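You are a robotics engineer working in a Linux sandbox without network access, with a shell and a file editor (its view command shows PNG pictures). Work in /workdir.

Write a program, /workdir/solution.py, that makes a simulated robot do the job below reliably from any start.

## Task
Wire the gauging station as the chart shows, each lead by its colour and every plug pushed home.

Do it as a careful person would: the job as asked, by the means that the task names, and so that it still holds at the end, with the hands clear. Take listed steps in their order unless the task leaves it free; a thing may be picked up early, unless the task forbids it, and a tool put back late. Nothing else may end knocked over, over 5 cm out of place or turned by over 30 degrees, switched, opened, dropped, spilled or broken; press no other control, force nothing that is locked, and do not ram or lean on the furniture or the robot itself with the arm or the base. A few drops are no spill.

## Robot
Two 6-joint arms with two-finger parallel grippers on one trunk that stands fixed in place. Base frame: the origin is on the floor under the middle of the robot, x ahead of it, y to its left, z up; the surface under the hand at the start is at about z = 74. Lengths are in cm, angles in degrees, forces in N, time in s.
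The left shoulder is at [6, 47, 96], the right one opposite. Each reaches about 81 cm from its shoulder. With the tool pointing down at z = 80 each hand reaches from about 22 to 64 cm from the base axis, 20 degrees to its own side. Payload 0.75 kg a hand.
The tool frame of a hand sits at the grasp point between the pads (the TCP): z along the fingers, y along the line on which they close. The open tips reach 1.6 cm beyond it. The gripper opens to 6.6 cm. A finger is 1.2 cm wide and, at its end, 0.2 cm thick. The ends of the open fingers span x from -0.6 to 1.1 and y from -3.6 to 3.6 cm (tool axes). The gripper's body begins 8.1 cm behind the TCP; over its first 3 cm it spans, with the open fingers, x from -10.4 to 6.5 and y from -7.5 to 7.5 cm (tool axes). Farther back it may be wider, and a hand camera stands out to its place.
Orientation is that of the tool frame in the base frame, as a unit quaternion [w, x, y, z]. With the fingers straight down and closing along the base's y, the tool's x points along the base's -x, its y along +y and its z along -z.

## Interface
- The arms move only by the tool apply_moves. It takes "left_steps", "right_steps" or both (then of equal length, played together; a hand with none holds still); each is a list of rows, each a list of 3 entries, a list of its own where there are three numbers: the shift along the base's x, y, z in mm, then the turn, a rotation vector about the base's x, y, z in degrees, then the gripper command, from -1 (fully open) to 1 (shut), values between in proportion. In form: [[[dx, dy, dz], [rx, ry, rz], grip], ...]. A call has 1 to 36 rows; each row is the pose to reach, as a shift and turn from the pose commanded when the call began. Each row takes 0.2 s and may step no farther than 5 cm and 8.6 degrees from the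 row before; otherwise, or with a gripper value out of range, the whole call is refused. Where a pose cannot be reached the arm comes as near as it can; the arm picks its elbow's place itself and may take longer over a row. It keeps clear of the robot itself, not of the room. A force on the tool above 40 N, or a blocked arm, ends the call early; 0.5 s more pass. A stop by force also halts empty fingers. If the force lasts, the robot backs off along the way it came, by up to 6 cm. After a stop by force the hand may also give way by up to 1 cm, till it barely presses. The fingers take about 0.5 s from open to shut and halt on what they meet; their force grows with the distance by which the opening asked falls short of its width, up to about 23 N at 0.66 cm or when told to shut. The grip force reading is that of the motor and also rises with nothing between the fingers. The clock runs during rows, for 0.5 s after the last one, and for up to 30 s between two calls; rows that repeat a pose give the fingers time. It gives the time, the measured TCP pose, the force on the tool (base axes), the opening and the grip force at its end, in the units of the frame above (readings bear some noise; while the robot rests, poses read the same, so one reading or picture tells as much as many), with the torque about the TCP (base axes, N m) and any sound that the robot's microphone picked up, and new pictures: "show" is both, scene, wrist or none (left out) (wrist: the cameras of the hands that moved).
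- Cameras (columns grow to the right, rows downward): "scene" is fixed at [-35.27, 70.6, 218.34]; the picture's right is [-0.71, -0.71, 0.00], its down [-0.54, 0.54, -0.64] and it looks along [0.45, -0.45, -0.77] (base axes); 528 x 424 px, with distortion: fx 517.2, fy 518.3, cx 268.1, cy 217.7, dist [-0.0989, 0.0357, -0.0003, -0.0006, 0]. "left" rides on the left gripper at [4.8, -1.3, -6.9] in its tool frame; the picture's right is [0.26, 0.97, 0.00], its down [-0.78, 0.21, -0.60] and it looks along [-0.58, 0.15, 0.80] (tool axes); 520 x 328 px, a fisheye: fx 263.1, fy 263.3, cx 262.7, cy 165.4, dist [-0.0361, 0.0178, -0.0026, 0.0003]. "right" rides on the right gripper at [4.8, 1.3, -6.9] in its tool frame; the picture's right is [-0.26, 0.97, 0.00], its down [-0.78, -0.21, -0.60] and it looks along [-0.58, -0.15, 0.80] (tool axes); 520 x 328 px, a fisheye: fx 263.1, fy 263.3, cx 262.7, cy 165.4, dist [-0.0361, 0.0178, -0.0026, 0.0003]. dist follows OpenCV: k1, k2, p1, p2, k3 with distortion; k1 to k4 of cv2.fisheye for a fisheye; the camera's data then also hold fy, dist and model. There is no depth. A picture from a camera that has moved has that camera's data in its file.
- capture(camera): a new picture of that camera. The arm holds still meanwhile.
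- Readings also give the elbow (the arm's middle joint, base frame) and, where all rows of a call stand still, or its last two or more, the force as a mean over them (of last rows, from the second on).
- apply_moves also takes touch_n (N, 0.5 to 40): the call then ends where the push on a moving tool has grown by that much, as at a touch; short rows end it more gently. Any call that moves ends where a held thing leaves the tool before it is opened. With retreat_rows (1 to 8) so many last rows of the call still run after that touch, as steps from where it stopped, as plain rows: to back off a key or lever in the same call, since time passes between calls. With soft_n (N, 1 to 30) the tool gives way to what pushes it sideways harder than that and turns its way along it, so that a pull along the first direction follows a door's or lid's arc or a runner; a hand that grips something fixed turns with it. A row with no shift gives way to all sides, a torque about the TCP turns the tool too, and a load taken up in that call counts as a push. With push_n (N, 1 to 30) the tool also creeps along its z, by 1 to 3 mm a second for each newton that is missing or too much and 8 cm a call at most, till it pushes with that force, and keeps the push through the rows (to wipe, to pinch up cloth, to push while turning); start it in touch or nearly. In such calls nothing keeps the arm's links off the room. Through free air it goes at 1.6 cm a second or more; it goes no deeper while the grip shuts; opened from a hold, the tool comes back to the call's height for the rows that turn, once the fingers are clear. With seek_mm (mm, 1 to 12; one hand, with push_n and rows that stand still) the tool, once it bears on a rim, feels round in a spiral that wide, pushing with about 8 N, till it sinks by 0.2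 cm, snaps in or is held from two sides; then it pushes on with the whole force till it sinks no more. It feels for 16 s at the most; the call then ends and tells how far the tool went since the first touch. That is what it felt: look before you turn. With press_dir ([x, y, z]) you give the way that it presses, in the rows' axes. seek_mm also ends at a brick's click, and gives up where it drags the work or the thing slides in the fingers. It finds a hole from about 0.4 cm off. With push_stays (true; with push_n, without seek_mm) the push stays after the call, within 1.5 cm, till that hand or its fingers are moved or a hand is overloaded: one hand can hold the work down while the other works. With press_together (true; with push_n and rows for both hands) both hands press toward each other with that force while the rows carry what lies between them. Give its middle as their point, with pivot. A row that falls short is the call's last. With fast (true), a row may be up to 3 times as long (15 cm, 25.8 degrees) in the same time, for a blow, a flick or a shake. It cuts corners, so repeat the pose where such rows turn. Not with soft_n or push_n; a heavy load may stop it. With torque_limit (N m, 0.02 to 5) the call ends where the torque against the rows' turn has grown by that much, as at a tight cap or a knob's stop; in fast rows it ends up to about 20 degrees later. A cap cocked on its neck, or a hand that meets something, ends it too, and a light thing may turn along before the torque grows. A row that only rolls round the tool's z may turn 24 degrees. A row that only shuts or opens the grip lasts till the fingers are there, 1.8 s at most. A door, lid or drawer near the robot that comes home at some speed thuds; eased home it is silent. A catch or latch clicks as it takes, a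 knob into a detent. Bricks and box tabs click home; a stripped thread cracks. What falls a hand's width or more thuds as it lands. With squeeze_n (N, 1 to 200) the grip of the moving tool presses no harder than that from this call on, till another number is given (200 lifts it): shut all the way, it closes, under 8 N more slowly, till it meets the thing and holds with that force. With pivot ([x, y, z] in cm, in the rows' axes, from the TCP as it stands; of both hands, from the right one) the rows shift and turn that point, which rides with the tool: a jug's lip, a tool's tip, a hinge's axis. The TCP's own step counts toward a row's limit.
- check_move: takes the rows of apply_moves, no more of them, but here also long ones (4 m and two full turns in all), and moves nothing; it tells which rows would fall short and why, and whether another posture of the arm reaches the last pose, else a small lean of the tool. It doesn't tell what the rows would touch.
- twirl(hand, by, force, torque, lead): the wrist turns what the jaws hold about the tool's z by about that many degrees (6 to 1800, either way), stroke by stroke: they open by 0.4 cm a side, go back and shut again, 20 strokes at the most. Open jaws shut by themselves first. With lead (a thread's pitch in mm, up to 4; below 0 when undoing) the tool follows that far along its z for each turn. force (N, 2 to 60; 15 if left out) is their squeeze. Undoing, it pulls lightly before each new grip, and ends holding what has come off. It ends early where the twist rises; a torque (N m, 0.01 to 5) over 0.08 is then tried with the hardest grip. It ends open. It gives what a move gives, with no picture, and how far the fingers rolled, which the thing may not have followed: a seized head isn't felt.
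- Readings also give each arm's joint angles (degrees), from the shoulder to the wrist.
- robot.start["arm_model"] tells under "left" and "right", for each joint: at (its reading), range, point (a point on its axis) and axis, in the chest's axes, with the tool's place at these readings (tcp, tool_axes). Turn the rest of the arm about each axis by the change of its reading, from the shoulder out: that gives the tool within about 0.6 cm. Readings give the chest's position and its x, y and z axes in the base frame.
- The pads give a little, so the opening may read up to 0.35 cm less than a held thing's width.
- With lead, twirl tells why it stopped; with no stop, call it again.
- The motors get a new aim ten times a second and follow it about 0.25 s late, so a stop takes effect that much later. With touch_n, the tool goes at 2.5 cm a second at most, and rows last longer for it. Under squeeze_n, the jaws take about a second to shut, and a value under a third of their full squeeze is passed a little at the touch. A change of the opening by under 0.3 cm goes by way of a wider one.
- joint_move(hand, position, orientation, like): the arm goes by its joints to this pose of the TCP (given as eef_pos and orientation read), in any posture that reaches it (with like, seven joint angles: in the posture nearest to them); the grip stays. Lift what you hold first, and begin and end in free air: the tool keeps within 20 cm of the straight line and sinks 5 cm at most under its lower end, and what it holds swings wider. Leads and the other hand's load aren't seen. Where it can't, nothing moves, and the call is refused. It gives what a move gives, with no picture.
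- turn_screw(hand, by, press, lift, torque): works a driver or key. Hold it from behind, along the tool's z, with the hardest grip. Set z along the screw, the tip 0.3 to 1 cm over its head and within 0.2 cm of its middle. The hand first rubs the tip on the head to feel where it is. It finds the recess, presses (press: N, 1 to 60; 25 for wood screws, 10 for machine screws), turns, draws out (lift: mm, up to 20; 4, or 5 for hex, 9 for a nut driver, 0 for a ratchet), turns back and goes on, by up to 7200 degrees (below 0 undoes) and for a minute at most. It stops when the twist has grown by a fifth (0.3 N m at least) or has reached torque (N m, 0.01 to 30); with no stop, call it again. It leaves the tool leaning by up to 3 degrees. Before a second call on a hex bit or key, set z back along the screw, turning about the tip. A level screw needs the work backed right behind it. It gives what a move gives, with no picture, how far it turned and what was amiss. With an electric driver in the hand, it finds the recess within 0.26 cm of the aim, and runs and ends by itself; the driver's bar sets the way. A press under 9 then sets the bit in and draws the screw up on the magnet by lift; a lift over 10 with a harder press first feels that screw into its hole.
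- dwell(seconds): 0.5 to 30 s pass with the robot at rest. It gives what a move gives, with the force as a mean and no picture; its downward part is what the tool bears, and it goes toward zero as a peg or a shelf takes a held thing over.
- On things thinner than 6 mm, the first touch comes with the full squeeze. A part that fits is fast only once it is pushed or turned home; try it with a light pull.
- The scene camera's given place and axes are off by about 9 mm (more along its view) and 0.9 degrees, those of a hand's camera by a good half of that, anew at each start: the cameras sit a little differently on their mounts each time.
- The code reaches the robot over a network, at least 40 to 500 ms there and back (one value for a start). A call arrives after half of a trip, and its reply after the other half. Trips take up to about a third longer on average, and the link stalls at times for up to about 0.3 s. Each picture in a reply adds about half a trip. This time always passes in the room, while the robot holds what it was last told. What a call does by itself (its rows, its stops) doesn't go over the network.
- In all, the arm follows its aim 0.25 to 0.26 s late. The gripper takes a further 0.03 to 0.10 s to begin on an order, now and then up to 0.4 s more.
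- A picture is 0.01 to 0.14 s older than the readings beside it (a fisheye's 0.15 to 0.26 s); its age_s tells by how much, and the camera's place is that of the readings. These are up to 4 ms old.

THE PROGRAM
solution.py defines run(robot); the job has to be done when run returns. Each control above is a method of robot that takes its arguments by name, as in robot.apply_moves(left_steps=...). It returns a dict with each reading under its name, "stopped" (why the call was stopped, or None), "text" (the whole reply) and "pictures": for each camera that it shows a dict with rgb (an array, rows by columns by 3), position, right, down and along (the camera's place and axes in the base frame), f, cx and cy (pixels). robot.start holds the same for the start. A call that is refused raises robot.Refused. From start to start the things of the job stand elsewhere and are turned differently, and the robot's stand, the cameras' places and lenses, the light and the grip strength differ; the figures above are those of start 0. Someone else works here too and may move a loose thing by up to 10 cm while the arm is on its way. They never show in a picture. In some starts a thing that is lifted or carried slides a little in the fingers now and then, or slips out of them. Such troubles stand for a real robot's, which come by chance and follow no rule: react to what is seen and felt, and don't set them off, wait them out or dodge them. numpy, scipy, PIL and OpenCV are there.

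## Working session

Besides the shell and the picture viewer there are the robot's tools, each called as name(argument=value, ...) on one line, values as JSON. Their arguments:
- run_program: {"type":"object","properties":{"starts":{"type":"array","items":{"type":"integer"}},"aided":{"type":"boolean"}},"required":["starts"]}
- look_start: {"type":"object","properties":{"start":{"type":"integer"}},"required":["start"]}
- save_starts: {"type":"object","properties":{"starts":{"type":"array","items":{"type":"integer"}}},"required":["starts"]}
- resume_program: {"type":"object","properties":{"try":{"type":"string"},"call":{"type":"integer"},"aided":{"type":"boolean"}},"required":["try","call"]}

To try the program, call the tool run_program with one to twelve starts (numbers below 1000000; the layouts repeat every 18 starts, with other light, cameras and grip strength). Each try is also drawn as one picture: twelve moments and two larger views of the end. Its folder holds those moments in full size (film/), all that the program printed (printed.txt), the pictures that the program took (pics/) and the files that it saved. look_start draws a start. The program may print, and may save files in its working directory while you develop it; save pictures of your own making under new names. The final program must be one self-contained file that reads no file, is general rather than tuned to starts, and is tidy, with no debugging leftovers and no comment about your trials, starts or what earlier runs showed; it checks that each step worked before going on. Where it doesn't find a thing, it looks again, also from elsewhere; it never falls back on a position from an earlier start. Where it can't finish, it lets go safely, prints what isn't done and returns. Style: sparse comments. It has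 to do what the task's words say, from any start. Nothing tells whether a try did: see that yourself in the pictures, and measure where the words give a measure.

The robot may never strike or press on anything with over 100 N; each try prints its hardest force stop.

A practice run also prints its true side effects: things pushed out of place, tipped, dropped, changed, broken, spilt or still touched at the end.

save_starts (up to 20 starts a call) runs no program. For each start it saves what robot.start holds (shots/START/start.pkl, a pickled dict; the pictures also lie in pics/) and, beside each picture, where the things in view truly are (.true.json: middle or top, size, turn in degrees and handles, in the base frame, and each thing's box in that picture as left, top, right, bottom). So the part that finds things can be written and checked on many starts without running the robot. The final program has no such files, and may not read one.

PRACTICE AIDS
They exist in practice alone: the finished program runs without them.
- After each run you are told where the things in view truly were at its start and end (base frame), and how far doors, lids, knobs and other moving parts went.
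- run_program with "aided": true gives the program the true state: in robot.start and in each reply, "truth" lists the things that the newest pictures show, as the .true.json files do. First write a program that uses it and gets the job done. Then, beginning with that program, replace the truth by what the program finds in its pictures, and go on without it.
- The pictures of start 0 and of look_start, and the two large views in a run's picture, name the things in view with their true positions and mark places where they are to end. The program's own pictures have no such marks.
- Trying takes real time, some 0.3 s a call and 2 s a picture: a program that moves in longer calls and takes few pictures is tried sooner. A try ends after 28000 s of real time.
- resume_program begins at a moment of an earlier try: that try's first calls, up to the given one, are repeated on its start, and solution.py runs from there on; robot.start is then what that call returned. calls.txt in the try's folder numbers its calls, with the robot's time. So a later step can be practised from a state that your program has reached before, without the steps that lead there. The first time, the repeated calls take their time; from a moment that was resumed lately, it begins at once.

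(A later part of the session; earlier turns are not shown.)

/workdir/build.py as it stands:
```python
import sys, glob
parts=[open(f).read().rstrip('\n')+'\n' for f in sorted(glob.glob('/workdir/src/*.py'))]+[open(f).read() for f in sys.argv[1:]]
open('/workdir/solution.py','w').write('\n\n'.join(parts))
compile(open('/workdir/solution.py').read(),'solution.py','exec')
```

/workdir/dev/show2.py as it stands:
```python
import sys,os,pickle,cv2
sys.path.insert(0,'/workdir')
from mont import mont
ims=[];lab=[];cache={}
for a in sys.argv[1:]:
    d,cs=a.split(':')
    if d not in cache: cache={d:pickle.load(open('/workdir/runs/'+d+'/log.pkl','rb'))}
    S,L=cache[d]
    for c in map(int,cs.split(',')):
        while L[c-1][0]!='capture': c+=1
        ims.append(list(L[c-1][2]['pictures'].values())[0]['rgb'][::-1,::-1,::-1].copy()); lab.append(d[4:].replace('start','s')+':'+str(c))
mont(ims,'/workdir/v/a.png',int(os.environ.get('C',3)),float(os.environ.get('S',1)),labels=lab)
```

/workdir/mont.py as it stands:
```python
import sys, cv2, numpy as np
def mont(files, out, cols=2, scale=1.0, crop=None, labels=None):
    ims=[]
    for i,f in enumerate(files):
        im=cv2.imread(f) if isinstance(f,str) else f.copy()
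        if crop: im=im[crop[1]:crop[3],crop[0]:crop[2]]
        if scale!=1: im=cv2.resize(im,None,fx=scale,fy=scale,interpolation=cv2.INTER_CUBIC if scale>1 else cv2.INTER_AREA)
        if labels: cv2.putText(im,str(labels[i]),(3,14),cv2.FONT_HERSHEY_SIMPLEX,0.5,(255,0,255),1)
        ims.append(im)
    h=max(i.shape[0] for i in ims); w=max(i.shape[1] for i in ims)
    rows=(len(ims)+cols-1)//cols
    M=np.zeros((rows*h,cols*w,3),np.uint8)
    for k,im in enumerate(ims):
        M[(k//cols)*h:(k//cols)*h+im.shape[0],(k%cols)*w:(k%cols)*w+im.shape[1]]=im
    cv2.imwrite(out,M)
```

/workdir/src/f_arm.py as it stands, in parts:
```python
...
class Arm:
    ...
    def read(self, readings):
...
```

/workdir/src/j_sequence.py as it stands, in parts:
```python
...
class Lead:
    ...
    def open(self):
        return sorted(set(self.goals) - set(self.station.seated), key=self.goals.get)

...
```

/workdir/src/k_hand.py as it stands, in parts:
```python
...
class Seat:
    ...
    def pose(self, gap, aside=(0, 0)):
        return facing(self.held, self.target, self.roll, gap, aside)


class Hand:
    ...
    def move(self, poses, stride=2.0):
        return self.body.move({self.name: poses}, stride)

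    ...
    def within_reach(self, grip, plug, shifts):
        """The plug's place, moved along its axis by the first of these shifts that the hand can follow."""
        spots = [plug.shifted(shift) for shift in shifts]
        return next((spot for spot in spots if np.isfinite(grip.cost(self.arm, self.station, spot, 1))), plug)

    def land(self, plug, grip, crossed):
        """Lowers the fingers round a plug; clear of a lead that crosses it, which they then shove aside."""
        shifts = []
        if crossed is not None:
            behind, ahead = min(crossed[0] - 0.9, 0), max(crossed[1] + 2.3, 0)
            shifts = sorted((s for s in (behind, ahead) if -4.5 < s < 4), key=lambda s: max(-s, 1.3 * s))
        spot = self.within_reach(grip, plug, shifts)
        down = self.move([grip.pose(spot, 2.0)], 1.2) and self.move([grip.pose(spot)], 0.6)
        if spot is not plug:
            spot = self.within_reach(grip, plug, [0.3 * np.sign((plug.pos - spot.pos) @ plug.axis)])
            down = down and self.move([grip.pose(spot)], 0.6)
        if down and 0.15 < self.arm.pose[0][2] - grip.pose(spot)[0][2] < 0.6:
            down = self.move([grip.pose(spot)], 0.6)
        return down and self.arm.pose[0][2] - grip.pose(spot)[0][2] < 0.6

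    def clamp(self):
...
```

```bash
cd /workdir && cat src/c_plug.py
```

```text
# Plugs. A plug's frame sits in the middle of its body, with x along the pin.

COLOURS = ('red', 'yellow', 'blue', 'green', 'white')
BODY_HALF = np.array([1.4, 0.75, 0.75])
PIN_TIP = 2.2
LYING = BENCH + BODY_HALF[2]


def circle(x, radius, count=24):
    angles = np.arange(count) * 2 * np.pi / count
    return np.c_[np.full(count, x), radius * np.cos(angles), radius * np.sin(angles)]


def rounded_box(half, radius):
    ball = unit(grid(*[np.linspace(0, 1, 4)] * 3)[1:])
    return ((half - radius + radius * ball) * grid(*[(-1, 1)] * 3)[:, None]).reshape(-1, 3)


BODY = rounded_box(BODY_HALF, 0.35)
BOOT = np.r_[circle(-1.4, 0.48), circle(-2.62, 0.3)]
CORD = np.r_[circle(-2.62, 0.26), circle(-3.6, 0.36)]


class Plug:
    def __init__(self, colour, pos, frame, score=0.0):
        self.colour, self.pos, self.frame = colour, pos, frame
        self.score = self.merit = score

    @property
    def axis(self):
        return self.frame[:, 0]

    @property
    def ahead(self):
        return unit(self.axis * [1, 1, 0])

    def moved(self, shift):
        return Plug(self.colour, self.pos + shift, self.frame)

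    def shifted(self, distance):
        return self.moved(distance * self.ahead)

    def carried(self, pos, frame):
        """A plug that is given in a tool's frame, with the tool at this pose."""
        return Plug(self.colour, pos + frame @ self.pos, frame @ self.frame)


def outline(view, pos, frame, cloud):
    """The silhouette of a convex cloud: model points on it, their pixels and outward normals, the polygon."""
    pixels = view.project(pos + cloud @ frame.T)
    order = cv2.convexHull(pixels.astype(np.float32), returnPoints=False).ravel()
    order = np.append(order, order[0])
    sides = np.diff(pixels[order], axis=0)
    run = np.r_[0, np.cumsum(np.linalg.norm(sides, axis=1))]
    stops = np.linspace(0, run[-1], int(np.clip(run[-1] / 1.5, 16, 110)), endpoint=False)
    model = np.array([np.interp(stops, run, cloud[order, k]) for k in range(3)]).T
    along = unit(sides[np.searchsorted(run, stops, side='right') - 1])
    return model, view.project(pos + model @ frame.T), along[:, ::-1] * [1, -1], pixels[order]


def inside(polygon, pixels, margin=0.0):
    normals = unit(np.diff(polygon, axis=0))[:, ::-1] * [1, -1]
    return (pixels @ normals.T - (polygon[:-1] * normals).sum(1)).max(axis=1) < margin


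def plug_outline(view, pos, frame):
    """The visible contour of body and boot, and which of its points belong to the boot."""
    body, boot, cord = (outline(view, pos, frame, cloud) for cloud in (BODY, BOOT, CORD))
    from_behind = (view.pos - pos) @ frame[:, 0] < -BODY_HALF[0] - 1.0
    keep_body = ~inside(boot[3], body[1], 1.0)
    keep_boot = ~inside(cord[3], boot[1], 0.5) & (from_behind | ~inside(body[3], boot[1], 1.0))
    model, pixels, normals = (np.r_[body[k][keep_body], boot[k][keep_boot]] for k in range(3))
    return model, pixels, normals, np.arange(len(model)) >= keep_body.sum()


def fit_plug(view, colour, pos, frame, prior, reaches, least_seen=1.0):
    """Refines a plug's pose on the edges of its body and boot; the score is the share that fits."""
    own = view.colour('pale' if colour == 'white' else colour)
    for reach in reaches:
        model, pixels, normals, on_boot = plug_outline(view, pos, frame)
        offsets = np.linspace(-reach - 0.5, reach + 0.5, int(4 * reach) + 3)
        line = pixels[:, None] + normals[:, None] * offsets[:, None]
        inner, outer = line - 0.9 * normals[:, None], line + 0.9 * normals[:, None]
        strength = np.linalg.norm(pick(view.smooth, outer) - pick(view.smooth, inner), axis=2)
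        deep, far = line - 1.8 * normals[:, None], line + 1.8 * normals[:, None]
        body = pick(own, deep) * (1 if colour == 'white' else 1 - 0.8 * pick(own, far))
        boot = pick(view.colour('black'), deep) * (pick(view.grey, outer) > pick(view.grey, inner))
        belongs = np.where(on_boot[:, None], boot, body) + 0.02
        gaps, found = edge_offsets(strength, offsets, belongs * np.exp(-0.5 * (offsets / reach) ** 2))
        right_side = belongs[np.arange(len(gaps)), np.abs(offsets - gaps[:, None]).argmin(1)]
        seen = pick(view.free, pixels) > 0.99
        weights = ramp(found, 6, 40) * ramp(right_side, 0.1, 0.5) * seen
        pos, frame, misses = pose_step(view, pos, frame, model, normals, gaps, 2 * weights, prior)
    fits = (np.abs(misses) < 1.0) * ramp(weights, 0.05, 0.3)
    return Plug(colour, pos, frame, float(fits.mean() / max(seen.mean(), least_seen)))


def plug_likeness(view, colour, pos, axis):
    """How well plugs at these places and with these axes explain the picture's colours."""
    across = unit(np.cross(axis, pos - view.pos))

    def mean(name, spots):
        points = pos[:, None] + spots[:, :1] * axis[:, None] + spots[:, 1:] * across[:, None]
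        seen = view.sample(view.free, points)
        return (view.sample(view.colour(name), points) * seen).mean(axis=1) / np.maximum(seen.mean(axis=1), 0.6)

    boot = grid((-2.3, -2.0), (-0.12, 0.12))
    return (mean(colour, grid((-0.9, -0.45, 0, 0.45, 0.9), (-0.45, 0, 0.45)))
            - 0.7 * mean(colour, grid((-0.8, 0, 0.8), (-1.35, 1.35)))
            - 0.3 * mean(colour, grid((2.4,), (-0.4, 0, 0.4)))
            + 0.6 * mean('black', boot) - 0.3 * mean(colour, boot)
            - 0.4 * mean('black', grid((-2.4, -2.1), (-0.95, 0.95)))
            + 0.25 * mean(colour, grid((-3.3, -3.0), (0,))))


def uncovered(view, colour):
    """The view without what the other leads cover."""
    others = np.max([view.colour(other) for other in COLOURS if other != colour], axis=0).astype(np.float32)
    view = copy.copy(view)
    view.free = view.free * (cv2.dilate(others, np.ones((5, 5), np.uint8)) < 0.8)
    return view


def plug_at(view, colour, spot, height_doubt):
    """The plug that lies best near a spot, or None."""
    trials = grid(np.radians(np.arange(0, 360, 12)), np.arange(-0.9, 1, 0.3), np.arange(-0.9, 1, 0.3))
    axes = np.c_[np.cos(trials[:, 0]), np.sin(trials[:, 0]), np.zeros(len(trials))]
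    places = spot + np.c_[trials[:, 1:], np.zeros(len(trials))]
    likeness = plug_likeness(view, colour, places, axes)
    best = np.argmax(likeness)
    if likeness[best] < 0.7:
        return None
    pos, frame = places[best], about_z(trials[best, 0])
    reach = np.clip(90 / np.linalg.norm(pos - view.pos), 2, 7)
    prior = (pos, frame, (1, 1, height_doubt, 0.12, 0.06, 0.4))
    reaches = (reach, 0.7 * reach, 2, 1.5, 1.5)
    plug = fit_plug(view, colour, pos, frame, prior, reaches)
    if plug.score < 0.7 and reach > 5:
        view = uncovered(view, colour)
        again = fit_plug(view, colour, pos, frame, prior, (reach, reach, *reaches), 0.6)
        plug = max(plug, again, key=lambda fit: fit.score)
    plug.merit = plug.score + plug_likeness(view, colour, plug.pos[None], plug.axis[None])[0]
    return plug if plug.score > 0.35 and plug.merit > 1.45 else None


def find_plugs(view, colours, on_bench, height_doubt=0.3):
    """The plugs of these colours that lie on the bench, best first."""
    xs, ys = np.arange(12, 70, 0.2), view.pos[1] + np.arange(-45, 45, 0.2)
    plane = np.stack(np.broadcast_arrays(xs[:, None], ys, LYING), -1)
    pixels = view.project(plane)
    allowed = (np.linalg.norm(plane - view.pos, axis=2) < 3.2 * (view.pos[2] - LYING)) & on_bench(plane)
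    allowed &= cv2.dilate(pick(view.colour('black') * view.free, pixels), np.ones((25, 25), np.uint8)) > 0.3
    plugs = []
    for colour in colours:
        top = pick(view.colour(colour) * view.free, pixels)
        blobs = (cv2.GaussianBlur(top, (0, 0), 2.3) - cv2.blur(top, (35, 35))) * allowed
        plugs += [plug_at(view, colour, plane[tuple(spot)], height_doubt) for spot in peaks(blobs, 6, 0.36)[:15]]
    plugs = sorted(filter(None, plugs), key=lambda p: -p.merit)
    return [p for k, p in enumerate(plugs) if all(np.linalg.norm(p.pos - q.pos) > 1.3 for q in plugs[:k])]


def refit_plug(view, expected, along, up, spread):
    """A plug near its expected pose, looked for at these shifts along and above its axis."""
    fits = []
    for tilt in np.radians([0, -15, 15]):
        frame = expected.frame @ about_y(tilt)
        places = expected.pos + grid(along, (0,), up) @ frame.T
        likeness = plug_likeness(view, expected.colour, places, np.tile(frame[:, 0], (len(places), 1)))
        pos = places[np.argmax(likeness - 0.2 * np.linalg.norm(places - expected.pos, axis=1))]
        prior = (expected.pos, expected.frame, spread)
        fits.append(fit_plug(view, expected.colour, pos, frame, prior, (8, 6, 4, 2, 1.5, 1.5)))
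    return max(fits, key=lambda plug: plug.score)


def crossing(view, plug):
    """The stretch of a plug's axis beside which another lead seems to pass over it, or None."""
    lines = grid(np.arange(-2.7, 2.8, 0.15), np.radians(np.arange(-70, 71, 10)))
    middles = plug.pos + Z + lines[:, :1] * plug.ahead
    along = np.cos(lines[:, 1:]) * np.cross(Z, plug.ahead) + np.sin(lines[:, 1:]) * plug.ahead
    run = np.linspace(-1.5, 1.5, 13)
    points = middles[:, None] + run[:, None] * along[:, None]
    beside = 0.7 * np.cross(along, Z)[:, None]
    seen = view.sample(view.free, points) > 0.99
    scores = np.zeros(len(lines))
    for colour in set(COLOURS) - {plug.colour}:
        on, before, behind = (view.sample(view.colour(colour), points + k * beside) for k in (0, 1, -1))
        ridge = (on - 0.5 * (before + behind)) * seen
        shares = [ridge[:, part].sum(1) / np.maximum(seen[:, part].sum(1), least)
                  for part, least in ((np.abs(run) < 0.6, 3), (np.abs(run) < 2, 9))]
        telling = lines[:, 0] < 0.7 if colour == 'white' else 1
        scores = np.maximum(scores, np.minimum(*shares) * telling)
    place, angle = lines[scores > scores.max() - 0.05].mean(axis=0)
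    return place + 1.4 * abs(np.tan(angle)) * np.array([-1, 1]) if scores.max() > 0.55 else None


def snared(view, plug):
    """How much of a held plug is hidden by another lead; a white one must cross its rear too, unlike a sheen."""
    def share(colour, face):
        return np.mean(view.sample(view.colour(colour), plug.pos + face @ plug.frame.T) > 0.5)

    across = np.linspace(-0.55, 0.55, 9)
    top, rear = grid(np.linspace(-1.1, 0.9, 9), across, (0.7,)), grid((-1.4,), across, np.linspace(-0.3, 0.3, 5))
    return max(min(share('pale', top), share('pale', rear)) if colour == 'white' else share(colour, top)
               for colour in COLOURS if colour != plug.colour)


def lead_spots(view, colour, on_bench):
    """Places where a lead lies free on the bench, each as the pose of a plug in line with it."""
    step = 0.15
    xs, ys = np.arange(12, 70, step), view.pos[1] + np.arange(-35, 35, step)
    plane = np.stack(np.broadcast_arrays(xs[:, None], ys, BENCH + 0.25), -1)
    pixels = view.project(plane)
    allowed = (np.linalg.norm(plane - view.pos, axis=2) < 2.2 * (view.pos[2] - BENCH)) & on_bench(plane)
    maps = {name: pick(view.colour(name) * view.free, pixels).astype(np.float32) for name in COLOURS}
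    own, others = maps.pop(colour), np.max(list(maps.values()), axis=0)
    offsets = np.stack(np.meshgrid(*[np.arange(-16, 17) * step] * 2, indexing='ij'), -1)
    angles, scores = np.radians(np.arange(0, 180, 12)), []
    for angle in angles:
        along, across = np.abs(offsets @ about_z(angle)[:2, :2]).transpose(2, 0, 1)
        middle, flanks = ((along < 2) & part for part in (across < 0.16, np.abs(across - 0.9) < 0.3))
        middle, flanks = (np.float32(part / part.sum()) for part in (middle, flanks))
        scores.append(cv2.filter2D(own, -1, middle - 2 * flanks) - cv2.filter2D(others, -1, middle + 2 * flanks))
    return [Plug(colour, np.append(plane[row, col, :2], LYING), about_z(angles[np.argmax([s[row, col] for s in scores])]))
            for row, col in peaks(np.max(scores, axis=0) * allowed, 4, 0.6 if colour == 'white' else 0.3)]
```

```bash
cd /workdir && S=1 C=3 python3 dev/show2.py 026_start540006:28,31,189,205,207,222 && python3 - <<'EOF'
import pickle,numpy as np
np.set_printoptions(precision=2,suppress=True)
S,L=pickle.load(open('/workdir/runs/026_start540006/log.pkl','rb'))
for c,col,h in ((24,'white','right'),(26,'white','right'),(27,'white','right'),(28,'white','right'),(30,'white','right'),(31,'white','right'),(201,'red','left'),(204,'red','left'),(205,'red','left'),(207,'red','left')):
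    n,kw,r=L[c-1]
    print(c,n,r.get(h+'_eef_pos'),r.get(h+'_width'),[(t['centre'],t['tilt']) for t in r.get('truth',[]) if t['name']==col+' plug'])
EOF
```

```text
24 apply_moves [38.17, -26.1, 75.78] 2.71 [([43.9, 13.9, 74.7], 90), ([38.4, -26.7, 74.7], 90)]
26 apply_moves [38.33, -26.04, 75.69] 1.39 [([43.8, 12.8, 74.7], 90), ([38.5, -27.7, 75.7], 90)]
27 apply_moves [38.55, -22.27, 78.26] 1.39 [([43.8, 16.3, 74.7], 90), ([38.7, -24.0, 78.3], 91)]
28 capture None None [([43.8, 16.3, 74.7], 90), ([38.7, -24.0, 78.3], 91)]
30 apply_moves [44.13, -41.4, 79.14] 1.39 [([42.7, -15.0, 74.8], 87), ([46.4, -41.5, 79.2], 93)]
31 capture None None [([42.7, -15.0, 74.8], 87), ([46.4, -41.5, 79.2], 93)]
201 apply_moves [36.71, 12.29, 76.45] 2.31 [([37.0, 13.7, 74.7], 90), ([28.5, -30.3, 74.7], 90)]
204 apply_moves [35.87, 10.78, 78.04] 1.41 [([36.5, 12.9, 76.7], 89), ([28.5, -31.0, 74.7], 90)]
205 capture None None [([36.5, 12.9, 76.7], 89), ([28.5, -31.0, 74.7], 90)]
207 capture None None [([43.8, 25.7, 78.7], 85), ([30.4, -12.8, 74.7], 90)]
```

View /workdir/v/a.png

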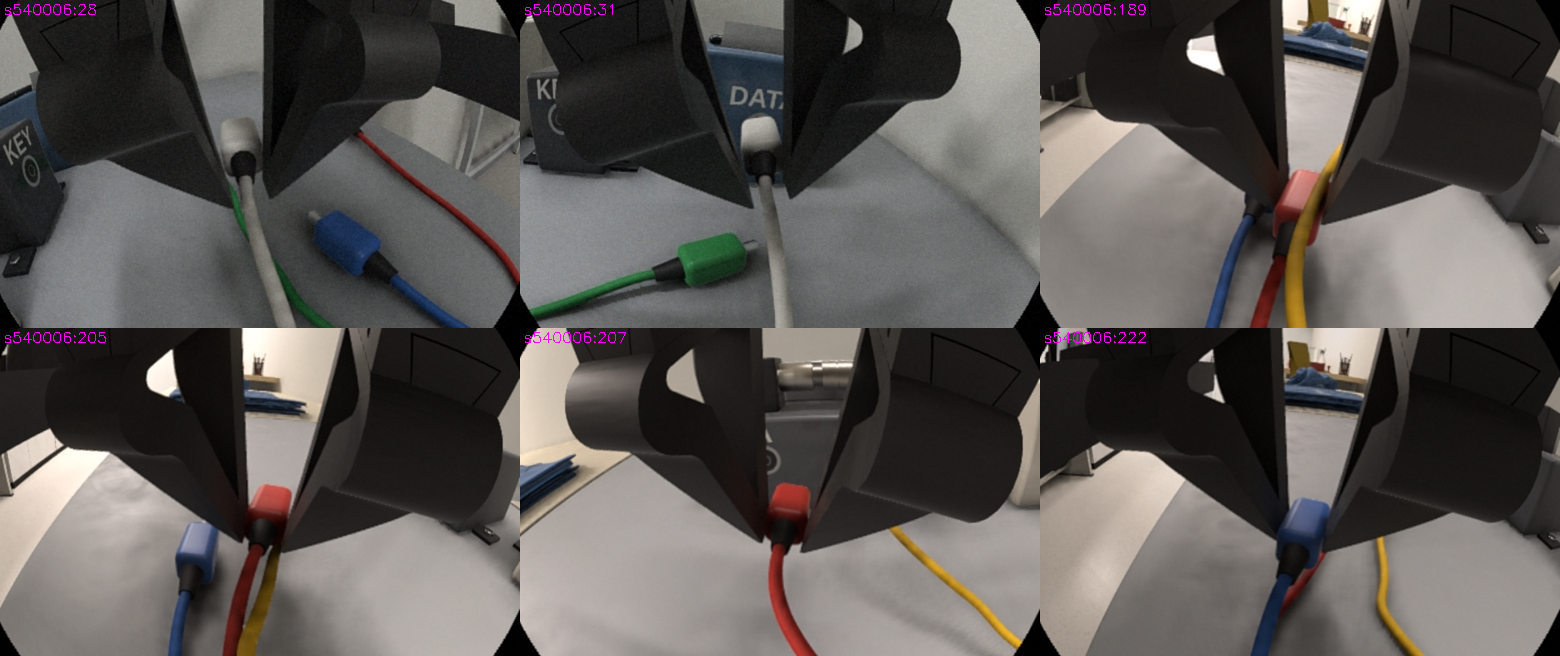

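```bash
cd /workdir && python3 - <<'EOF'
import pickle,numpy as np
np.set_printoptions(precision=2,suppress=True)
S,L=pickle.load(open('/workdir/runs/026_start540006/log.pkl','rb'))
for c,col,h in [(c,'white','right') for c in range(23,28)]+[(c,'red','left') for c in range(200,205)]:
    n,kw,r=L[c-1]
    print(c,r.get('t'),r.get(h+'_eef_pos'),r.get(h+'_width'),r.get(h+'_gripper_force'),r.get(h+'_wrist_force'),[(t['centre'],t['tilt'],t.get('turn')) for t in r.get('truth',[]) if t['name']==col+' plug'])
EOF
python3 - <<'EOF'
# plug motion during the two closing calls, over all recent runs
import pickle,numpy as np,glob,re
for d in sorted(glob.glob('/workdir/runs/02[356]_start*')):
    S,L=pickle.load(open(d+'/log.pkl','rb')); ev=open(d+'/events.txt').read().split('\n'); out=[]
    for l in ev:
        m=re.match(r'\s*(\d+) STEP (\w+) .* m\S+ (\w+) ',l)
        if m: col,h=m.group(2),m.group(3)
        m=re.match(r'\s*(\d+)  land ok',l)
        if m: c0=int(m.group(1))
        m=re.match(r'\s*(\d+)  take ok',l)
        if m:
            c1=int(m.group(1))
            def P(c):
                r=L[c-1][2]; T=[np.array(t['centre']) for t in r.get('truth',[]) if t['name']==col+' plug']
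                return min(T,key=lambda t:np.linalg.norm(t-r[h+'_eef_pos'])) if T else None
            a,b=P(c0),P(c1-1)
            if a is not None and b is not None and np.linalg.norm(a-b)<5: out.append(f'{b[2]-a[2]:.1f}')
    print(d[-14:],' '.join(out))
EOF
```

```text
23 47.5 [37.85, -26.17, 78.05] 2.71 0.0 [1.2, 1.0, 4.5] [([43.9, 13.9, 74.7], 90, None), ([38.4, -26.7, 74.7], 90, None)]
24 49.1 [38.17, -26.1, 75.78] 2.71 0.1 [-6.6, -4.9, 4.9] [([43.9, 13.9, 74.7], 90, None), ([38.4, -26.7, 74.7], 90, None)]
25 51.2 [38.28, -26.06, 75.73] 1.41 19.0 [-4.7, -4.3, 2.5] [([43.8, 12.7, 74.7], 90, None), ([38.5, -27.7, 75.7], 91, None)]
26 52.7 [38.33, -26.04, 75.69] 1.39 33.2 [-4.2, -3.4, 2.3] [([43.8, 12.8, 74.7], 90, None), ([38.5, -27.7, 75.7], 90, None)]
27 55.3 [38.55, -22.27, 78.26] 1.39 33.2 [0.8, 0.7, -7.6] [([43.8, 16.3, 74.7], 90, None), ([38.7, -24.0, 78.3], 91, None)]
200 380.0 [36.84, 12.2, 76.45] 2.38 0.0 [-0.1, 2.2, 6.7] [([37.1, 13.7, 74.7], 90, None), ([28.5, -30.3, 74.7], 90, None)]
201 381.2 [36.71, 12.29, 76.45] 2.31 0.1 [7.2, -7.0, 5.0] [([37.0, 13.7, 74.7], 90, None), ([28.5, -30.3, 74.7], 90, None)]
202 387.5 [36.44, 12.45, 76.4] 1.56 16.1 [5.7, -6.4, 7.6] [([36.8, 13.9, 74.7], 90, None), ([28.5, -30.2, 74.7], 90, None)]
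203 389.8 [36.18, 12.51, 76.31] 1.41 32.8 [1.4, -0.2, 4.9] [([36.9, 14.5, 75.0], 87, None), ([28.6, -29.4, 74.7], 90, None)]
204 392.5 [35.87, 10.78, 78.04] 1.41 33.0 [9.0, 0.0, -7.5] [([36.5, 12.9, 76.7], 89, None), ([28.5, -31.0, 74.7], 90, None)]
ns/023_start37 0.1 0.1 0.2 0.0 0.0 0.2 0.1 0.2 0.0 0.2
ns/023_start38 0.1 0.0 0.1 0.1 0.1 0.0 0.1 0.2 0.1 0.1 0.0
ns/023_start41 0.2 0.0 0.1 0.3 0.1 0.1 0.2 0.2 0.2 0.3 0.4
ns/023_start42 0.2 0.1 0.1 0.1 0.1 0.1 0.2 0.0 0.0 0.1 0.0 0.1
ns/023_start48 0.1 0.2 0.3 0.1 0.1 0.2 0.0 0.3 0.1 0.1 0.1
ns/023_start50 0.1 0.1 0.1 0.1 0.1 0.1 0.2 0.2 0.1 0.1 0.2
ns/025_start54 0.0 0.2 0.1 0.1 0.1 0.2 0.1 0.1 0.1 0.1
ns/025_start57 0.1 0.2 0.3 0.3 0.1 0.1 0.1 0.2 0.1 0.2
ns/025_start58 0.0 0.3 0.0 0.1 0.3 0.1 0.0 0.2 0.1 0.2
ns/025_start63 0.1 0.1 0.2 0.1 0.2 0.2 0.1 0.0 0.2 0.2
ns/025_start64 0.1 0.1 0.1 0.1 0.1 0.1 0.0 0.1 0.2 0.1
ns/025_start65 -0.1 0.1 0.1 0.1 0.1 0.1 0.1 -0.1 0.2 0.1 0.1 0.1 0.1 0.2
26_start180001 0.1 0.1 0.1 0.0 0.0 0.1 0.1 0.1 0.1 0.1
026_start18016 0.3 0.3 0.2 0.2 0.1 0.3 0.1 0.1 0.1 0.1
26_start360002 0.0 0.1 0.1 0.2 0.1 0.1 0.1 0.2 0.1 0.2
026_start36013 0.0 0.1 0.2 0.2 0.1 0.4 0.1 0.1 0.1 0.1
26_start540006 1.0 0.0 0.2 0.1 0.1 0.1 0.2 0.1 0.3 0.1 0.0 0.1 0.0
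026_start54007 0.2 0.6 0.1 0.1 0.1 0.1 0.0 0.2 0.1 0.2
26_start720015 0.0 0.0 0.1 0.6 0.1 0.2 0.1 0.1 0.0 0.1
26_start900017 0.1 0.0 0.1 0.1 0.1 0.2 0.2 0.1 0.1 0.1
```

```bash
cd /workdir && python3 - <<'EOF'
p='src/k_hand.py'; s=open(p).read()
old=s[s.index("        down = self.move([grip.pose(spot, 2.0)], 1.2) and self.move([grip.pose(spot)], 0.6)"):s.index("        if down and 0.15 <")]
new='''        down = self.move([grip.pose(spot, 2.0)], 1.2)
        if spot is not plug:
            # The lower tip of a leaning hand would drag on the bench.
            skim = abs(grip.roll) / 70
            start, spot = spot, self.within_reach(grip, plug, [0.3 * np.sign((plug.pos - spot.pos) @ plug.axis)])
            down = down and all(self.move([grip.pose(stop, skim)], 0.6) for stop in (start, spot))
        down = down and self.move([grip.pose(spot)], 0.6)
'''
open(p,'w').write(s.replace(old,new))
EOF
sed -n '/def land/,/def clamp/p' src/k_hand.py; cat src/g_station.py src/h_chart.py src/i_survey.py
```

```text
    def land(self, plug, grip, crossed):
        """Lowers the fingers round a plug; clear of a lead that crosses it, which they then shove aside."""
        shifts = []
        if crossed is not None:
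            behind, ahead = min(crossed[0] - 0.9, 0), max(crossed[1] + 2.3, 0)
            shifts = sorted((s for s in (behind, ahead) if -4.5 < s < 4), key=lambda s: max(-s, 1.3 * s))
        spot = self.within_reach(grip, plug, shifts)
        down = self.move([grip.pose(spot, 2.0)], 1.2)
        if spot is not plug:
            # The lower tip of a leaning hand would drag on the bench.
            skim = abs(grip.roll) / 70
            start, spot = spot, self.within_reach(grip, plug, [0.3 * np.sign((plug.pos - spot.pos) @ plug.axis)])
            down = down and all(self.move([grip.pose(stop, skim)], 0.6) for stop in (start, spot))
        down = down and self.move([grip.pose(spot)], 0.6)
        if down and 0.15 < self.arm.pose[0][2] - grip.pose(spot)[0][2] < 0.6:
            down = self.move([grip.pose(spot)], 0.6)
        return down and self.arm.pose[0][2] - grip.pose(spot)[0][2] < 0.6

    def clamp(self):
# Lettering

@functools.lru_cache(None)
def letters(text):
    sheet = Image.new('L', (50 * len(text) + 40, 100))
    ImageDraw.Draw(sheet).text((10, 10), text, 255, ImageFont.load_default(60), stroke_width=2)
    ink = np.array(sheet.crop(sheet.getbbox()), np.float32) / 255
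    return cv2.resize(ink, None, fx=0.6 if len(text) > 1 else 0.52, fy=0.5, interpolation=cv2.INTER_AREA)


def lettering(across, up, text, middle, height, widest):
    """The ink of a line of text, sampled as face_points samples a face."""
    ink = letters(text)
    scale = max(ink.shape[0] / height, ink.shape[1] / widest)
    pixels = np.stack(np.meshgrid((across - middle[0]) * scale, (middle[1] - up[::-1]) * scale), -1)
    return pick(ink, pixels + (np.array(ink.shape[::-1]) - 1) / 2)


def detail(image, fine, coarse):
    return cv2.GaussianBlur(image, (0, 0), fine) - cv2.GaussianBlur(image, (0, 0), coarse)


def correlation(image, seen, pattern, least_seen):
    """Normalised correlation of a pattern with the seen part of an image, at each shift."""
    seen, pattern = seen.astype(np.float32), pattern.astype(np.float32)
    image, ones = (image - image.mean()) * seen, np.ones_like(pattern)
    count, i, ii, p, pp, ip = (cv2.matchTemplate(a, b, cv2.TM_CCORR) for a, b in (
        (seen, ones), (image, ones), (image ** 2, ones), (seen, pattern), (seen, pattern ** 2), (image, pattern)))
    count = np.maximum(count, 1)
    spread = np.sqrt(np.maximum((ii - i * i / count) * (pp - p * p / count), 0)) + 0.02 * count
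    return (ip - i * p / count) / spread * (count >= least_seen * pattern.size)


# The station. A box's frame sits on its face at the height of the sockets, with x into the box.

SOCKET_HEIGHT, BENCH_DEPTH = BENCH + 4.0, 27.0
FIXTURE, AMPLIFIER, HAND_KEY, PRINTER = BOXES = ('PROBE FIXTURE', 'GAUGE AMPLIFIER', 'HAND KEY', 'SLIP PRINTER')
SOCKETS = {(FIXTURE, 'A'): 6.0, (FIXTURE, 'B'): 0.0, (FIXTURE, 'C'): -6.0,
           (AMPLIFIER, '1'): 10.72, (AMPLIFIER, '2'): 5.36, (AMPLIFIER, '3'): 0.0,
           (AMPLIFIER, 'KEY'): -5.36, (AMPLIFIER, 'PRINT'): -10.72, (HAND_KEY, 'KEY'): 0.0, (PRINTER, 'DATA'): 0.0}
SOLIDS = {FIXTURE: [((0, -10, -4), (11, 10, 3)), ((2.5, -7.5, 3), (11, 7.5, 9)), ((1, -12.6, -4), (10, 12.6, -3.2))],
          AMPLIFIER: [((0, -13.8, -4), (10, 13.8, 7)), ((1, -16.4, -4), (9, 16.4, -3.2)),
                      ((11, -35, -4), (40, 35, 33))],
          HAND_KEY: [((0, -3, -4), (6, 3, 4)), ((1, -5.6, -4), (5, 5.6, -3.2))],
          PRINTER: [((0, -5, -4), (13, 5, 4.5)), ((2, -4, 4.5), (13, 4, 9)), ((1, -7.6, -4), (12, 7.6, -3.2))]}


class Station:
    def __init__(self, boxes):
        self.boxes, self.seated = boxes, {}

    def box(self, name):
        x, y, yaw = self.boxes[name]
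        return np.array([x, y, SOCKET_HEIGHT]), about_z(yaw)

    def socket(self, socket):
        pos, frame = self.box(socket[0])
        return pos + SOCKETS[socket] * frame[:, 1], frame

    def in_front(self, distance, y, z, yaw, pitch):
        """A tool's pose so far in front of the row of boxes."""
        pos, frame = self.box(AMPLIFIER)
        x = pos[0] - (distance + (y - pos[1]) * frame[1, 0]) / frame[0, 0]
        return np.array([x, y, z]), tool_frame(heading(frame[:, 0]) + yaw, pitch)

    @property
    def bench_axes(self):
        """Away from the row of boxes, and along it to the left."""
        return (self.box(AMPLIFIER)[1] * [-1, 1, 1]).T[:2]

    def place(self, points):
        return (points - self.box(AMPLIFIER)[0]) @ self.bench_axes.T

    def distance(self, points):
        return self.place(points)[..., 0]

    def clearance(self, points):
        """How far the points are from the nearest box or seated plug; below 0 inside."""
        least = np.full(points.shape[:-1], np.inf)
        for name, solids in SOLIDS.items():
            pos, frame = self.box(name)
            local = (points - pos) @ frame
            for low, high in solids:
                least = np.minimum(least, box_distance(local, low, high))
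        for pos, frame in map(self.socket, self.seated):
            least = np.minimum(least, box_distance((points - pos) @ frame, (-4.2, -0.8, -0.8), (0, 0.8, 0.8)))
        return least

    def on_bench(self, points):
        distance, along = np.moveaxis(self.place(points), -1, 0)
        free = (-5 < distance) & (distance < BENCH_DEPTH + 0.5) & (np.abs(along + 3) < 55)
        close = free & (distance < 1)
        free[close] = self.clearance(points[close] + 0.5 * Z) > 0.4
        return free


def label_scores(view, pos, frame):
    """How well the print over a ring reads as each socket's label."""
    across, up = np.arange(-2.8, 2.81, 0.1), np.arange(0.8, 3.11, 0.1)
    scores = np.full(len(SOCKETS), -1.0)
    for tilt in (-0.1, 0, 0.1):
        points = face_points(pos, frame @ turn(tilt * X), across, up)
        tile, seen = detail(view.sample(view.grey, points), 0.6, 2.5), view.sample(view.free, points) > 0.99
        for k, (box, text) in enumerate(SOCKETS):
            ink = detail(lettering(across, up, text, (0, 1.95), 1.35, 4.05), 1.1, 2.5)[3:-3, 4:-4]
            scores[k] = max(scores[k], correlation(tile, seen, -ink if box == AMPLIFIER else ink, 0.9).max())
    return scores


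def name_sockets(view):
    """Marks the sockets whose labels can be read in a view; gives their rough places."""
    best = {}
    for pos, _ in find_rings(view):
        scores = label_scores(view, pos, np.eye(3))
        second, first = np.sort(scores)[-2:]
        socket = list(SOCKETS)[scores.argmax()]
        if first > max(second + 0.06, min(0.6, 0.32 + 0.5 * second), 0.47, best.get(socket, (0,))[0]):
            best[socket] = (first, pos)
    view.marks.update({socket: view.project(pos) for socket, (_, pos) in best.items()})
    return {socket: pos for socket, (_, pos) in best.items()}


def spot_socket(view, pos, frame, doubt):
    """Finds a socket's ring near where it should be; gives its place and how much of it fits."""
    sight = unit(pos - view.pos)
    steps = np.arange(-doubt, doubt + 0.01, 0.1)
    places = pos + grid((0,), steps, steps) @ frame.T
    likeness = ring_likeness(view, places, frame)
    if likeness.max() < 0.25 or sight @ frame[:, 0] < 0.3:
        return pos, 0.0
    return fit_ring(view, places[likeness.argmax()], frame, (doubt, 1, 1), (2, 1.5, 1.5))


def adjust(arms, station, plugs, views, doubts):
    """Fits joint offsets, camera mounts, boxes and plugs' places to the views' marks.

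    doubts: the pixel misses that still count as good, round by round.
    """
    ends = np.cumsum([0] + [12] * len(arms) + [3] * (len(station.boxes) + len(plugs)))
    slots = dict(zip([*arms, *station.boxes, *plugs], map(slice, ends[:-1], ends[1:])))
    for doubt in doubts:
        terms = [view_terms(arms[view.hand], station, view, slots, ends[-1], doubt) for view in views if view.marks]
        terms += prior_terms(arms, station, plugs, slots, np.eye(ends[-1]))
        jac, miss = (np.concatenate([term[k] for term in terms]) for k in range(2))
        step = np.linalg.solve(jac.T @ jac + 1e-3 * np.eye(ends[-1]), jac.T @ miss)
        for hand, arm in arms.items():
            own = step[slots[hand]]
            arm.offsets = arm.offsets + own[:6]
            arm.mount = (arm.mount[0] + own[6:9], turn(own[9:]) @ arm.mount[1])
        for name in station.boxes:
            station.boxes[name] = station.boxes[name] + step[slots[name]]
        for plug in plugs:
            plug.pos = plug.pos + step[slots[plug]]
        for view in views:
            arms[view.hand].place(view)


def view_terms(arm, station, view, slots, size, doubt):
    _, frame, axes, pivots = linkage(arm.hand, view.joints + arm.offsets)
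    points = np.array([station.socket(mark)[0] if mark in SOCKETS else mark.pos for mark in view.marks])
    pixels = view.project(points)
    slopes = (view.project(points[:, None] + 1e-3 * np.eye(3)) - pixels[:, None]).transpose(0, 2, 1) / 1e-3
    motion = np.zeros((len(points), size, 3))
    for row, mark, point in zip(motion, view.marks, points):
        row[slots[arm.hand]] = -np.r_[np.cross(axes, point - pivots), frame.T, np.cross(frame.T, point - view.pos)]
        if mark in SOCKETS:
            row[slots[mark[0]]] = X, Y, np.cross(Z, point - station.box(mark[0])[0])
        else:
            row[slots[mark]] = np.eye(3)
    jac = (slopes @ motion.transpose(0, 2, 1)).reshape(-1, size)
    miss = np.array(list(view.marks.values())) - pixels
    spread = np.array([0.3 if mark in SOCKETS else 0.6 for mark in view.marks])
    spread *= max(1, doubt / 2) * (1 + (np.linalg.norm(miss, axis=1) / doubt) ** 2)
    play = jac[:, slots[arm.hand]][:, :6] * np.radians(0.12)
    whiten = np.linalg.inv(np.linalg.cholesky(np.diag(np.repeat(spread, 2) ** 2) + play @ play.T))
    return whiten @ jac, whiten @ miss.ravel()


def prior_terms(arms, station, plugs, slots, eye):
    terms = []
    for hand, arm in arms.items():
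        pos, frame = arm.measured_mount
        away = np.r_[arm.offsets, arm.mount[0] - pos, turn_of(arm.mount[1] @ frame.T)]
        spread = np.r_[np.radians([1.2, 1.2, 1.2, 3, 3, 3]), [0.05] * 3, [0.004] * 3]
        terms.append((eye[slots[hand]] / spread[:, None], -away / spread))
    for plug in plugs:
        terms.append((eye[slots[plug]][2:] / 0.12, [(LYING - plug.pos[2]) / 0.12]))
    first = next(iter(station.boxes))
    for name in list(station.boxes)[1:]:
        (pos0, frame), pos = station.box(first), station.box(name)[0]
        rows0, rows = eye[slots[first]], eye[slots[name]]
        out_of_row = frame[:2, 0] @ (rows - rows0)[:2] + (pos - pos0) @ frame[:, 1] * rows0[2]
        terms.append((np.array([out_of_row / 0.5, (rows - rows0)[2] / 0.01]),
                      [(pos0 - pos) @ frame[:, 0] / 0.5, (station.boxes[first] - station.boxes[name])[2] / 0.01]))
    return terms


# The chart: five rows, each a coloured lead between two cells that name a box and a socket

CHART_LEAN = np.radians(30)
CHART_ROWS = 4.88 * np.arange(2, -3, -1)
CHART_CELLS = [(side * 13.3, row) for row in CHART_ROWS for side in (-1, 1)]


@functools.lru_cache(None)
def chart_pattern(step):
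    """What is dark on and around any such chart."""
    across, up = np.arange(-23, 23.01, 0.1), np.arange(-14, 18.51, 0.1)
    u, v = np.meshgrid(across, up[::-1])
    ink = lettering(across, up, 'GAUGING STATION: LEADS', (-0.55, 14.55), 2.05, 37.3)
    ink += 0.5 * ((np.abs(u) > 21) | (v > 16.8))
    for row in CHART_ROWS:
        ink += 0.8 * (np.abs(v - row) < np.where(np.abs(u) > 5.8, 0.75, 0.4)) * (np.abs(u) < 7)
        ink += 0.4 * (np.abs(v - row - 1.35) < 0.65) * (np.abs(u) < 3)
        ink += 0.35 * (np.abs(v - row - 1.25) < 0.5) * (np.abs(np.abs(u) - 13.3) < 5.4)
        ink += 0.5 * (np.abs(v - row + 0.72) < 1.0) * (np.abs(np.abs(u) - 13.3) < 1.0)
    return -detail(ink.astype(np.float32), 4, 14)[::step, ::step]


def find_chart(view, station):
    """The middle of the chart's middle row, its frame and how well it matches."""
    origin, facing = station.box(AMPLIFIER)
    across, up = np.arange(-55, 55, 0.4), np.arange(-24, 26, 0.4)
    light = view.rgb.min(axis=2)

    def trial(depth, yaw, lean):
        frame = facing @ about_z(yaw) @ about_y(CHART_LEAN + lean)
        middle = origin + depth * facing[:, 0] + 18 * Z
        points = face_points(middle, frame, across, up)
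        match = correlation(detail(view.sample(light, points), 0.7, 3.5), view.sample(view.free, points) > 0.99,
                            chart_pattern(4), 0.6)
        row, col = np.unravel_index(match.argmax(), match.shape)
        return points[row, col] - 23 * frame[:, 1] - 18.5 * frame[:, 2], frame, float(match.max())

    best = max(grid(np.arange(10, 36, 3), (-0.2, 0, 0.2), (0,)), key=lambda p: trial(*p)[2])
    for scale in (1, 0.5, 0.25):
        for step in np.diag([1.5, 0.1, 0.05]) * scale:
            best = max((best, best - step, best + step), key=lambda p: trial(*p)[2])
    return trial(*best)


def read_chart(view, pos, frame):
    """How well each cell names each socket and each row shows each colour; NaN where hidden."""
    cells, rows = np.zeros((len(CHART_CELLS), len(SOCKETS))), np.zeros((len(CHART_ROWS), len(COLOURS)))
    across = np.arange(-6, 6.01, 0.15)
    lines = ((0, 1.25, 1.15, 10.8, 0.3), (1, -0.72, 2.1, 10.8, 0.7))
    for scores, (u, v) in zip(cells, CHART_CELLS):
        for part, level, height, widest, weight in lines:
            up = level + np.arange(-0.5 * height - 0.7, 0.5 * height + 0.71, 0.15)
            points = face_points(pos, frame, u + across, v + up)
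            tile, seen = detail(view.sample(view.grey, points), 0.6, 3), view.sample(view.free, points) > 0.99
            if seen[4:-4, 8:-8].mean() < 0.9:
                scores[:] = np.nan
            for k, socket in enumerate(SOCKETS):
                ink = detail(lettering(across, up, socket[part], (0, level), height, widest), 1.3, 3)
                scores[k] += weight * correlation(tile, seen, -ink[4:-4, 5:-5], 0.7).max()
    for scores, v in zip(rows, CHART_ROWS):
        points = face_points(pos, frame, np.arange(-6, 6.1, 0.5), v + np.arange(-0.4, 0.41, 0.2))
        seen = (view.sample(view.free, points) > 0.99).all(axis=0)
        shares = [view.sample(view.colour(c), points).max(axis=0) @ seen / max(seen.sum(), 1) for c in COLOURS[:-1]]
        scores[:] = np.append(shares, 0.6 - 2 * max(shares)) if seen.sum() > 8 else np.nan
    return cells, rows


def sure_choice(readings, least):
    """The best one-to-one choice over several readings, or None if it is in doubt."""
    readings = np.array(readings)
    counts = np.isfinite(readings).sum(axis=0)
    scores = np.nansum(readings, axis=0) / np.maximum(counts, 1)
    rows, choice = linear_sum_assignment(-scores)
    chosen = scores[rows, choice]
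    by_swap = chosen[:, None] + chosen - scores[:, choice] - scores[:, choice].T + np.eye(len(rows))
    return choice if (chosen < least).sum() <= 1 and by_swap.min() > 0.04 else None


def wiring_of(readings):
    """The two sockets of each colour, or None while the chart has not been read for sure."""
    if not readings:
        return None
    cells, rows = (sure_choice([reading[k] for reading in readings], 0.25) for k in range(2))
    if cells is None or rows is None:
        return None
    return {COLOURS[c]: [list(SOCKETS)[k] for k in pair] for c, pair in zip(rows, cells.reshape(-1, 2))}


# The survey: boxes, chart, and the arms' own errors

class Unfinished(Exception):
    pass


def look_from(body, left, right):
    for arm in body.arms.values():
        arm.open_to(FULL_OPENING)
    body.move({hand: [body.arms[hand].eased(*pose)] for hand, pose in zip(HANDS, (left, right))}, rest=2)
    return [body.look(hand) for hand in HANDS]


def find_station(body):
    """Finds the four boxes by their sockets' labels; gives the station and the views taken."""
    views, guesses = [], {name: [] for name in BOXES}
    stands = [(35, 24, -10), (35, 2, -34), (37, 13, -47), (36, 36, -22), (30, 20, -16), (31, 0, -41)]
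    for count, (x, *ys) in enumerate(stands):
        for view in look_from(body, *[(np.array([x, y, 89.0]), tool_frame(0, 45)) for y in ys]):
            views.append(view)
            for socket, pos in name_sockets(view).items():
                guesses[socket[0]].append(pos - SOCKETS[socket] * Y)
        if count and all(guesses.values()) and all(sum(len(v.marks) for v in views if v.hand == h) > 4 for h in HANDS):
            station = Station({name: np.append(np.median(guesses[name], axis=0)[:2], 0) for name in BOXES})
            adjust(body.arms, station, [], views, (60, 30, 15, 8, 4, 2, 2))
            return station, views
    raise Unfinished('the boxes were not found')


def mark_sockets(view, station, doubt):
    for socket in SOCKETS:
        view.marks.pop(socket, None)
        pos, frame = station.socket(socket)
        if np.linalg.norm(pos - view.pos) < 42 and view.sample(view.free, pos[None])[0] > 0.99:
            found, score = spot_socket(view, pos, frame, doubt)
            if score > 0.85:
                view.marks[socket] = view.project(found)


def mark_plugs(views, station):
    """Marks the plugs that show in two or more views."""
    sightings = {}
    for view in views:
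        for plug in find_plugs(view, COLOURS, station.on_bench, 1.0):
            if plug.score > 0.75:
                same = [p for p in sightings if p.colour == plug.colour and np.linalg.norm(p.pos - plug.pos) < 3]
                sightings.setdefault(same[0] if same else plug, []).append((view, view.project(plug.pos)))
    plugs = [plug for plug, seen in sightings.items() if len(seen) > 1]
    for plug in plugs:
        for view, pixel in sightings[plug]:
            view.marks[plug] = pixel
    return plugs


def calibrate(body, station, views):
    """Adds views from both sides and fits the arms and the station to all of them."""
    for yaw, *ys in ((55, 11, -36), (-55, 26, -14)):
        for view in look_from(body, *[station.in_front(16, y, 88, yaw, 25) for y in ys]):
            name_sockets(view)
            views.append(view)
    adjust(body.arms, station, [], views, (30, 15, 8, 4, 2))
    for view in views:
        mark_sockets(view, station, 1.0)
    adjust(body.arms, station, [], views, (8, 4, 2))
    plugs = mark_plugs(views, station)
    adjust(body.arms, station, plugs, views, (15, 8, 4, 2, 2))


def read_wiring(body, station, views):
    readings = []

    def read(view):
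        pos, frame, match = find_chart(view, station)
        if match > 0.5:
            readings.append(read_chart(view, pos, frame))

    for view in views:
        read(view)
    for distance, left, right, pitch in ((20, 8, -22, 54), (16, 20, -10, 58), (26, 2, -32, 52), (16, 12, -26, 44)):
        poses = [station.in_front(distance, y, 106, -0.9 * (y - station.box(AMPLIFIER)[0][1]), pitch)
                 for y in (left, right)]
        for view in look_from(body, *poses):
            read(view)
        wiring = wiring_of(readings)
        if wiring:
            return wiring
    raise Unfinished('the chart could not be read')
```

```bash
cd /workdir && python3 build.py dev/hook3.py && cp -r src src_026
```

```text
(no output)
```

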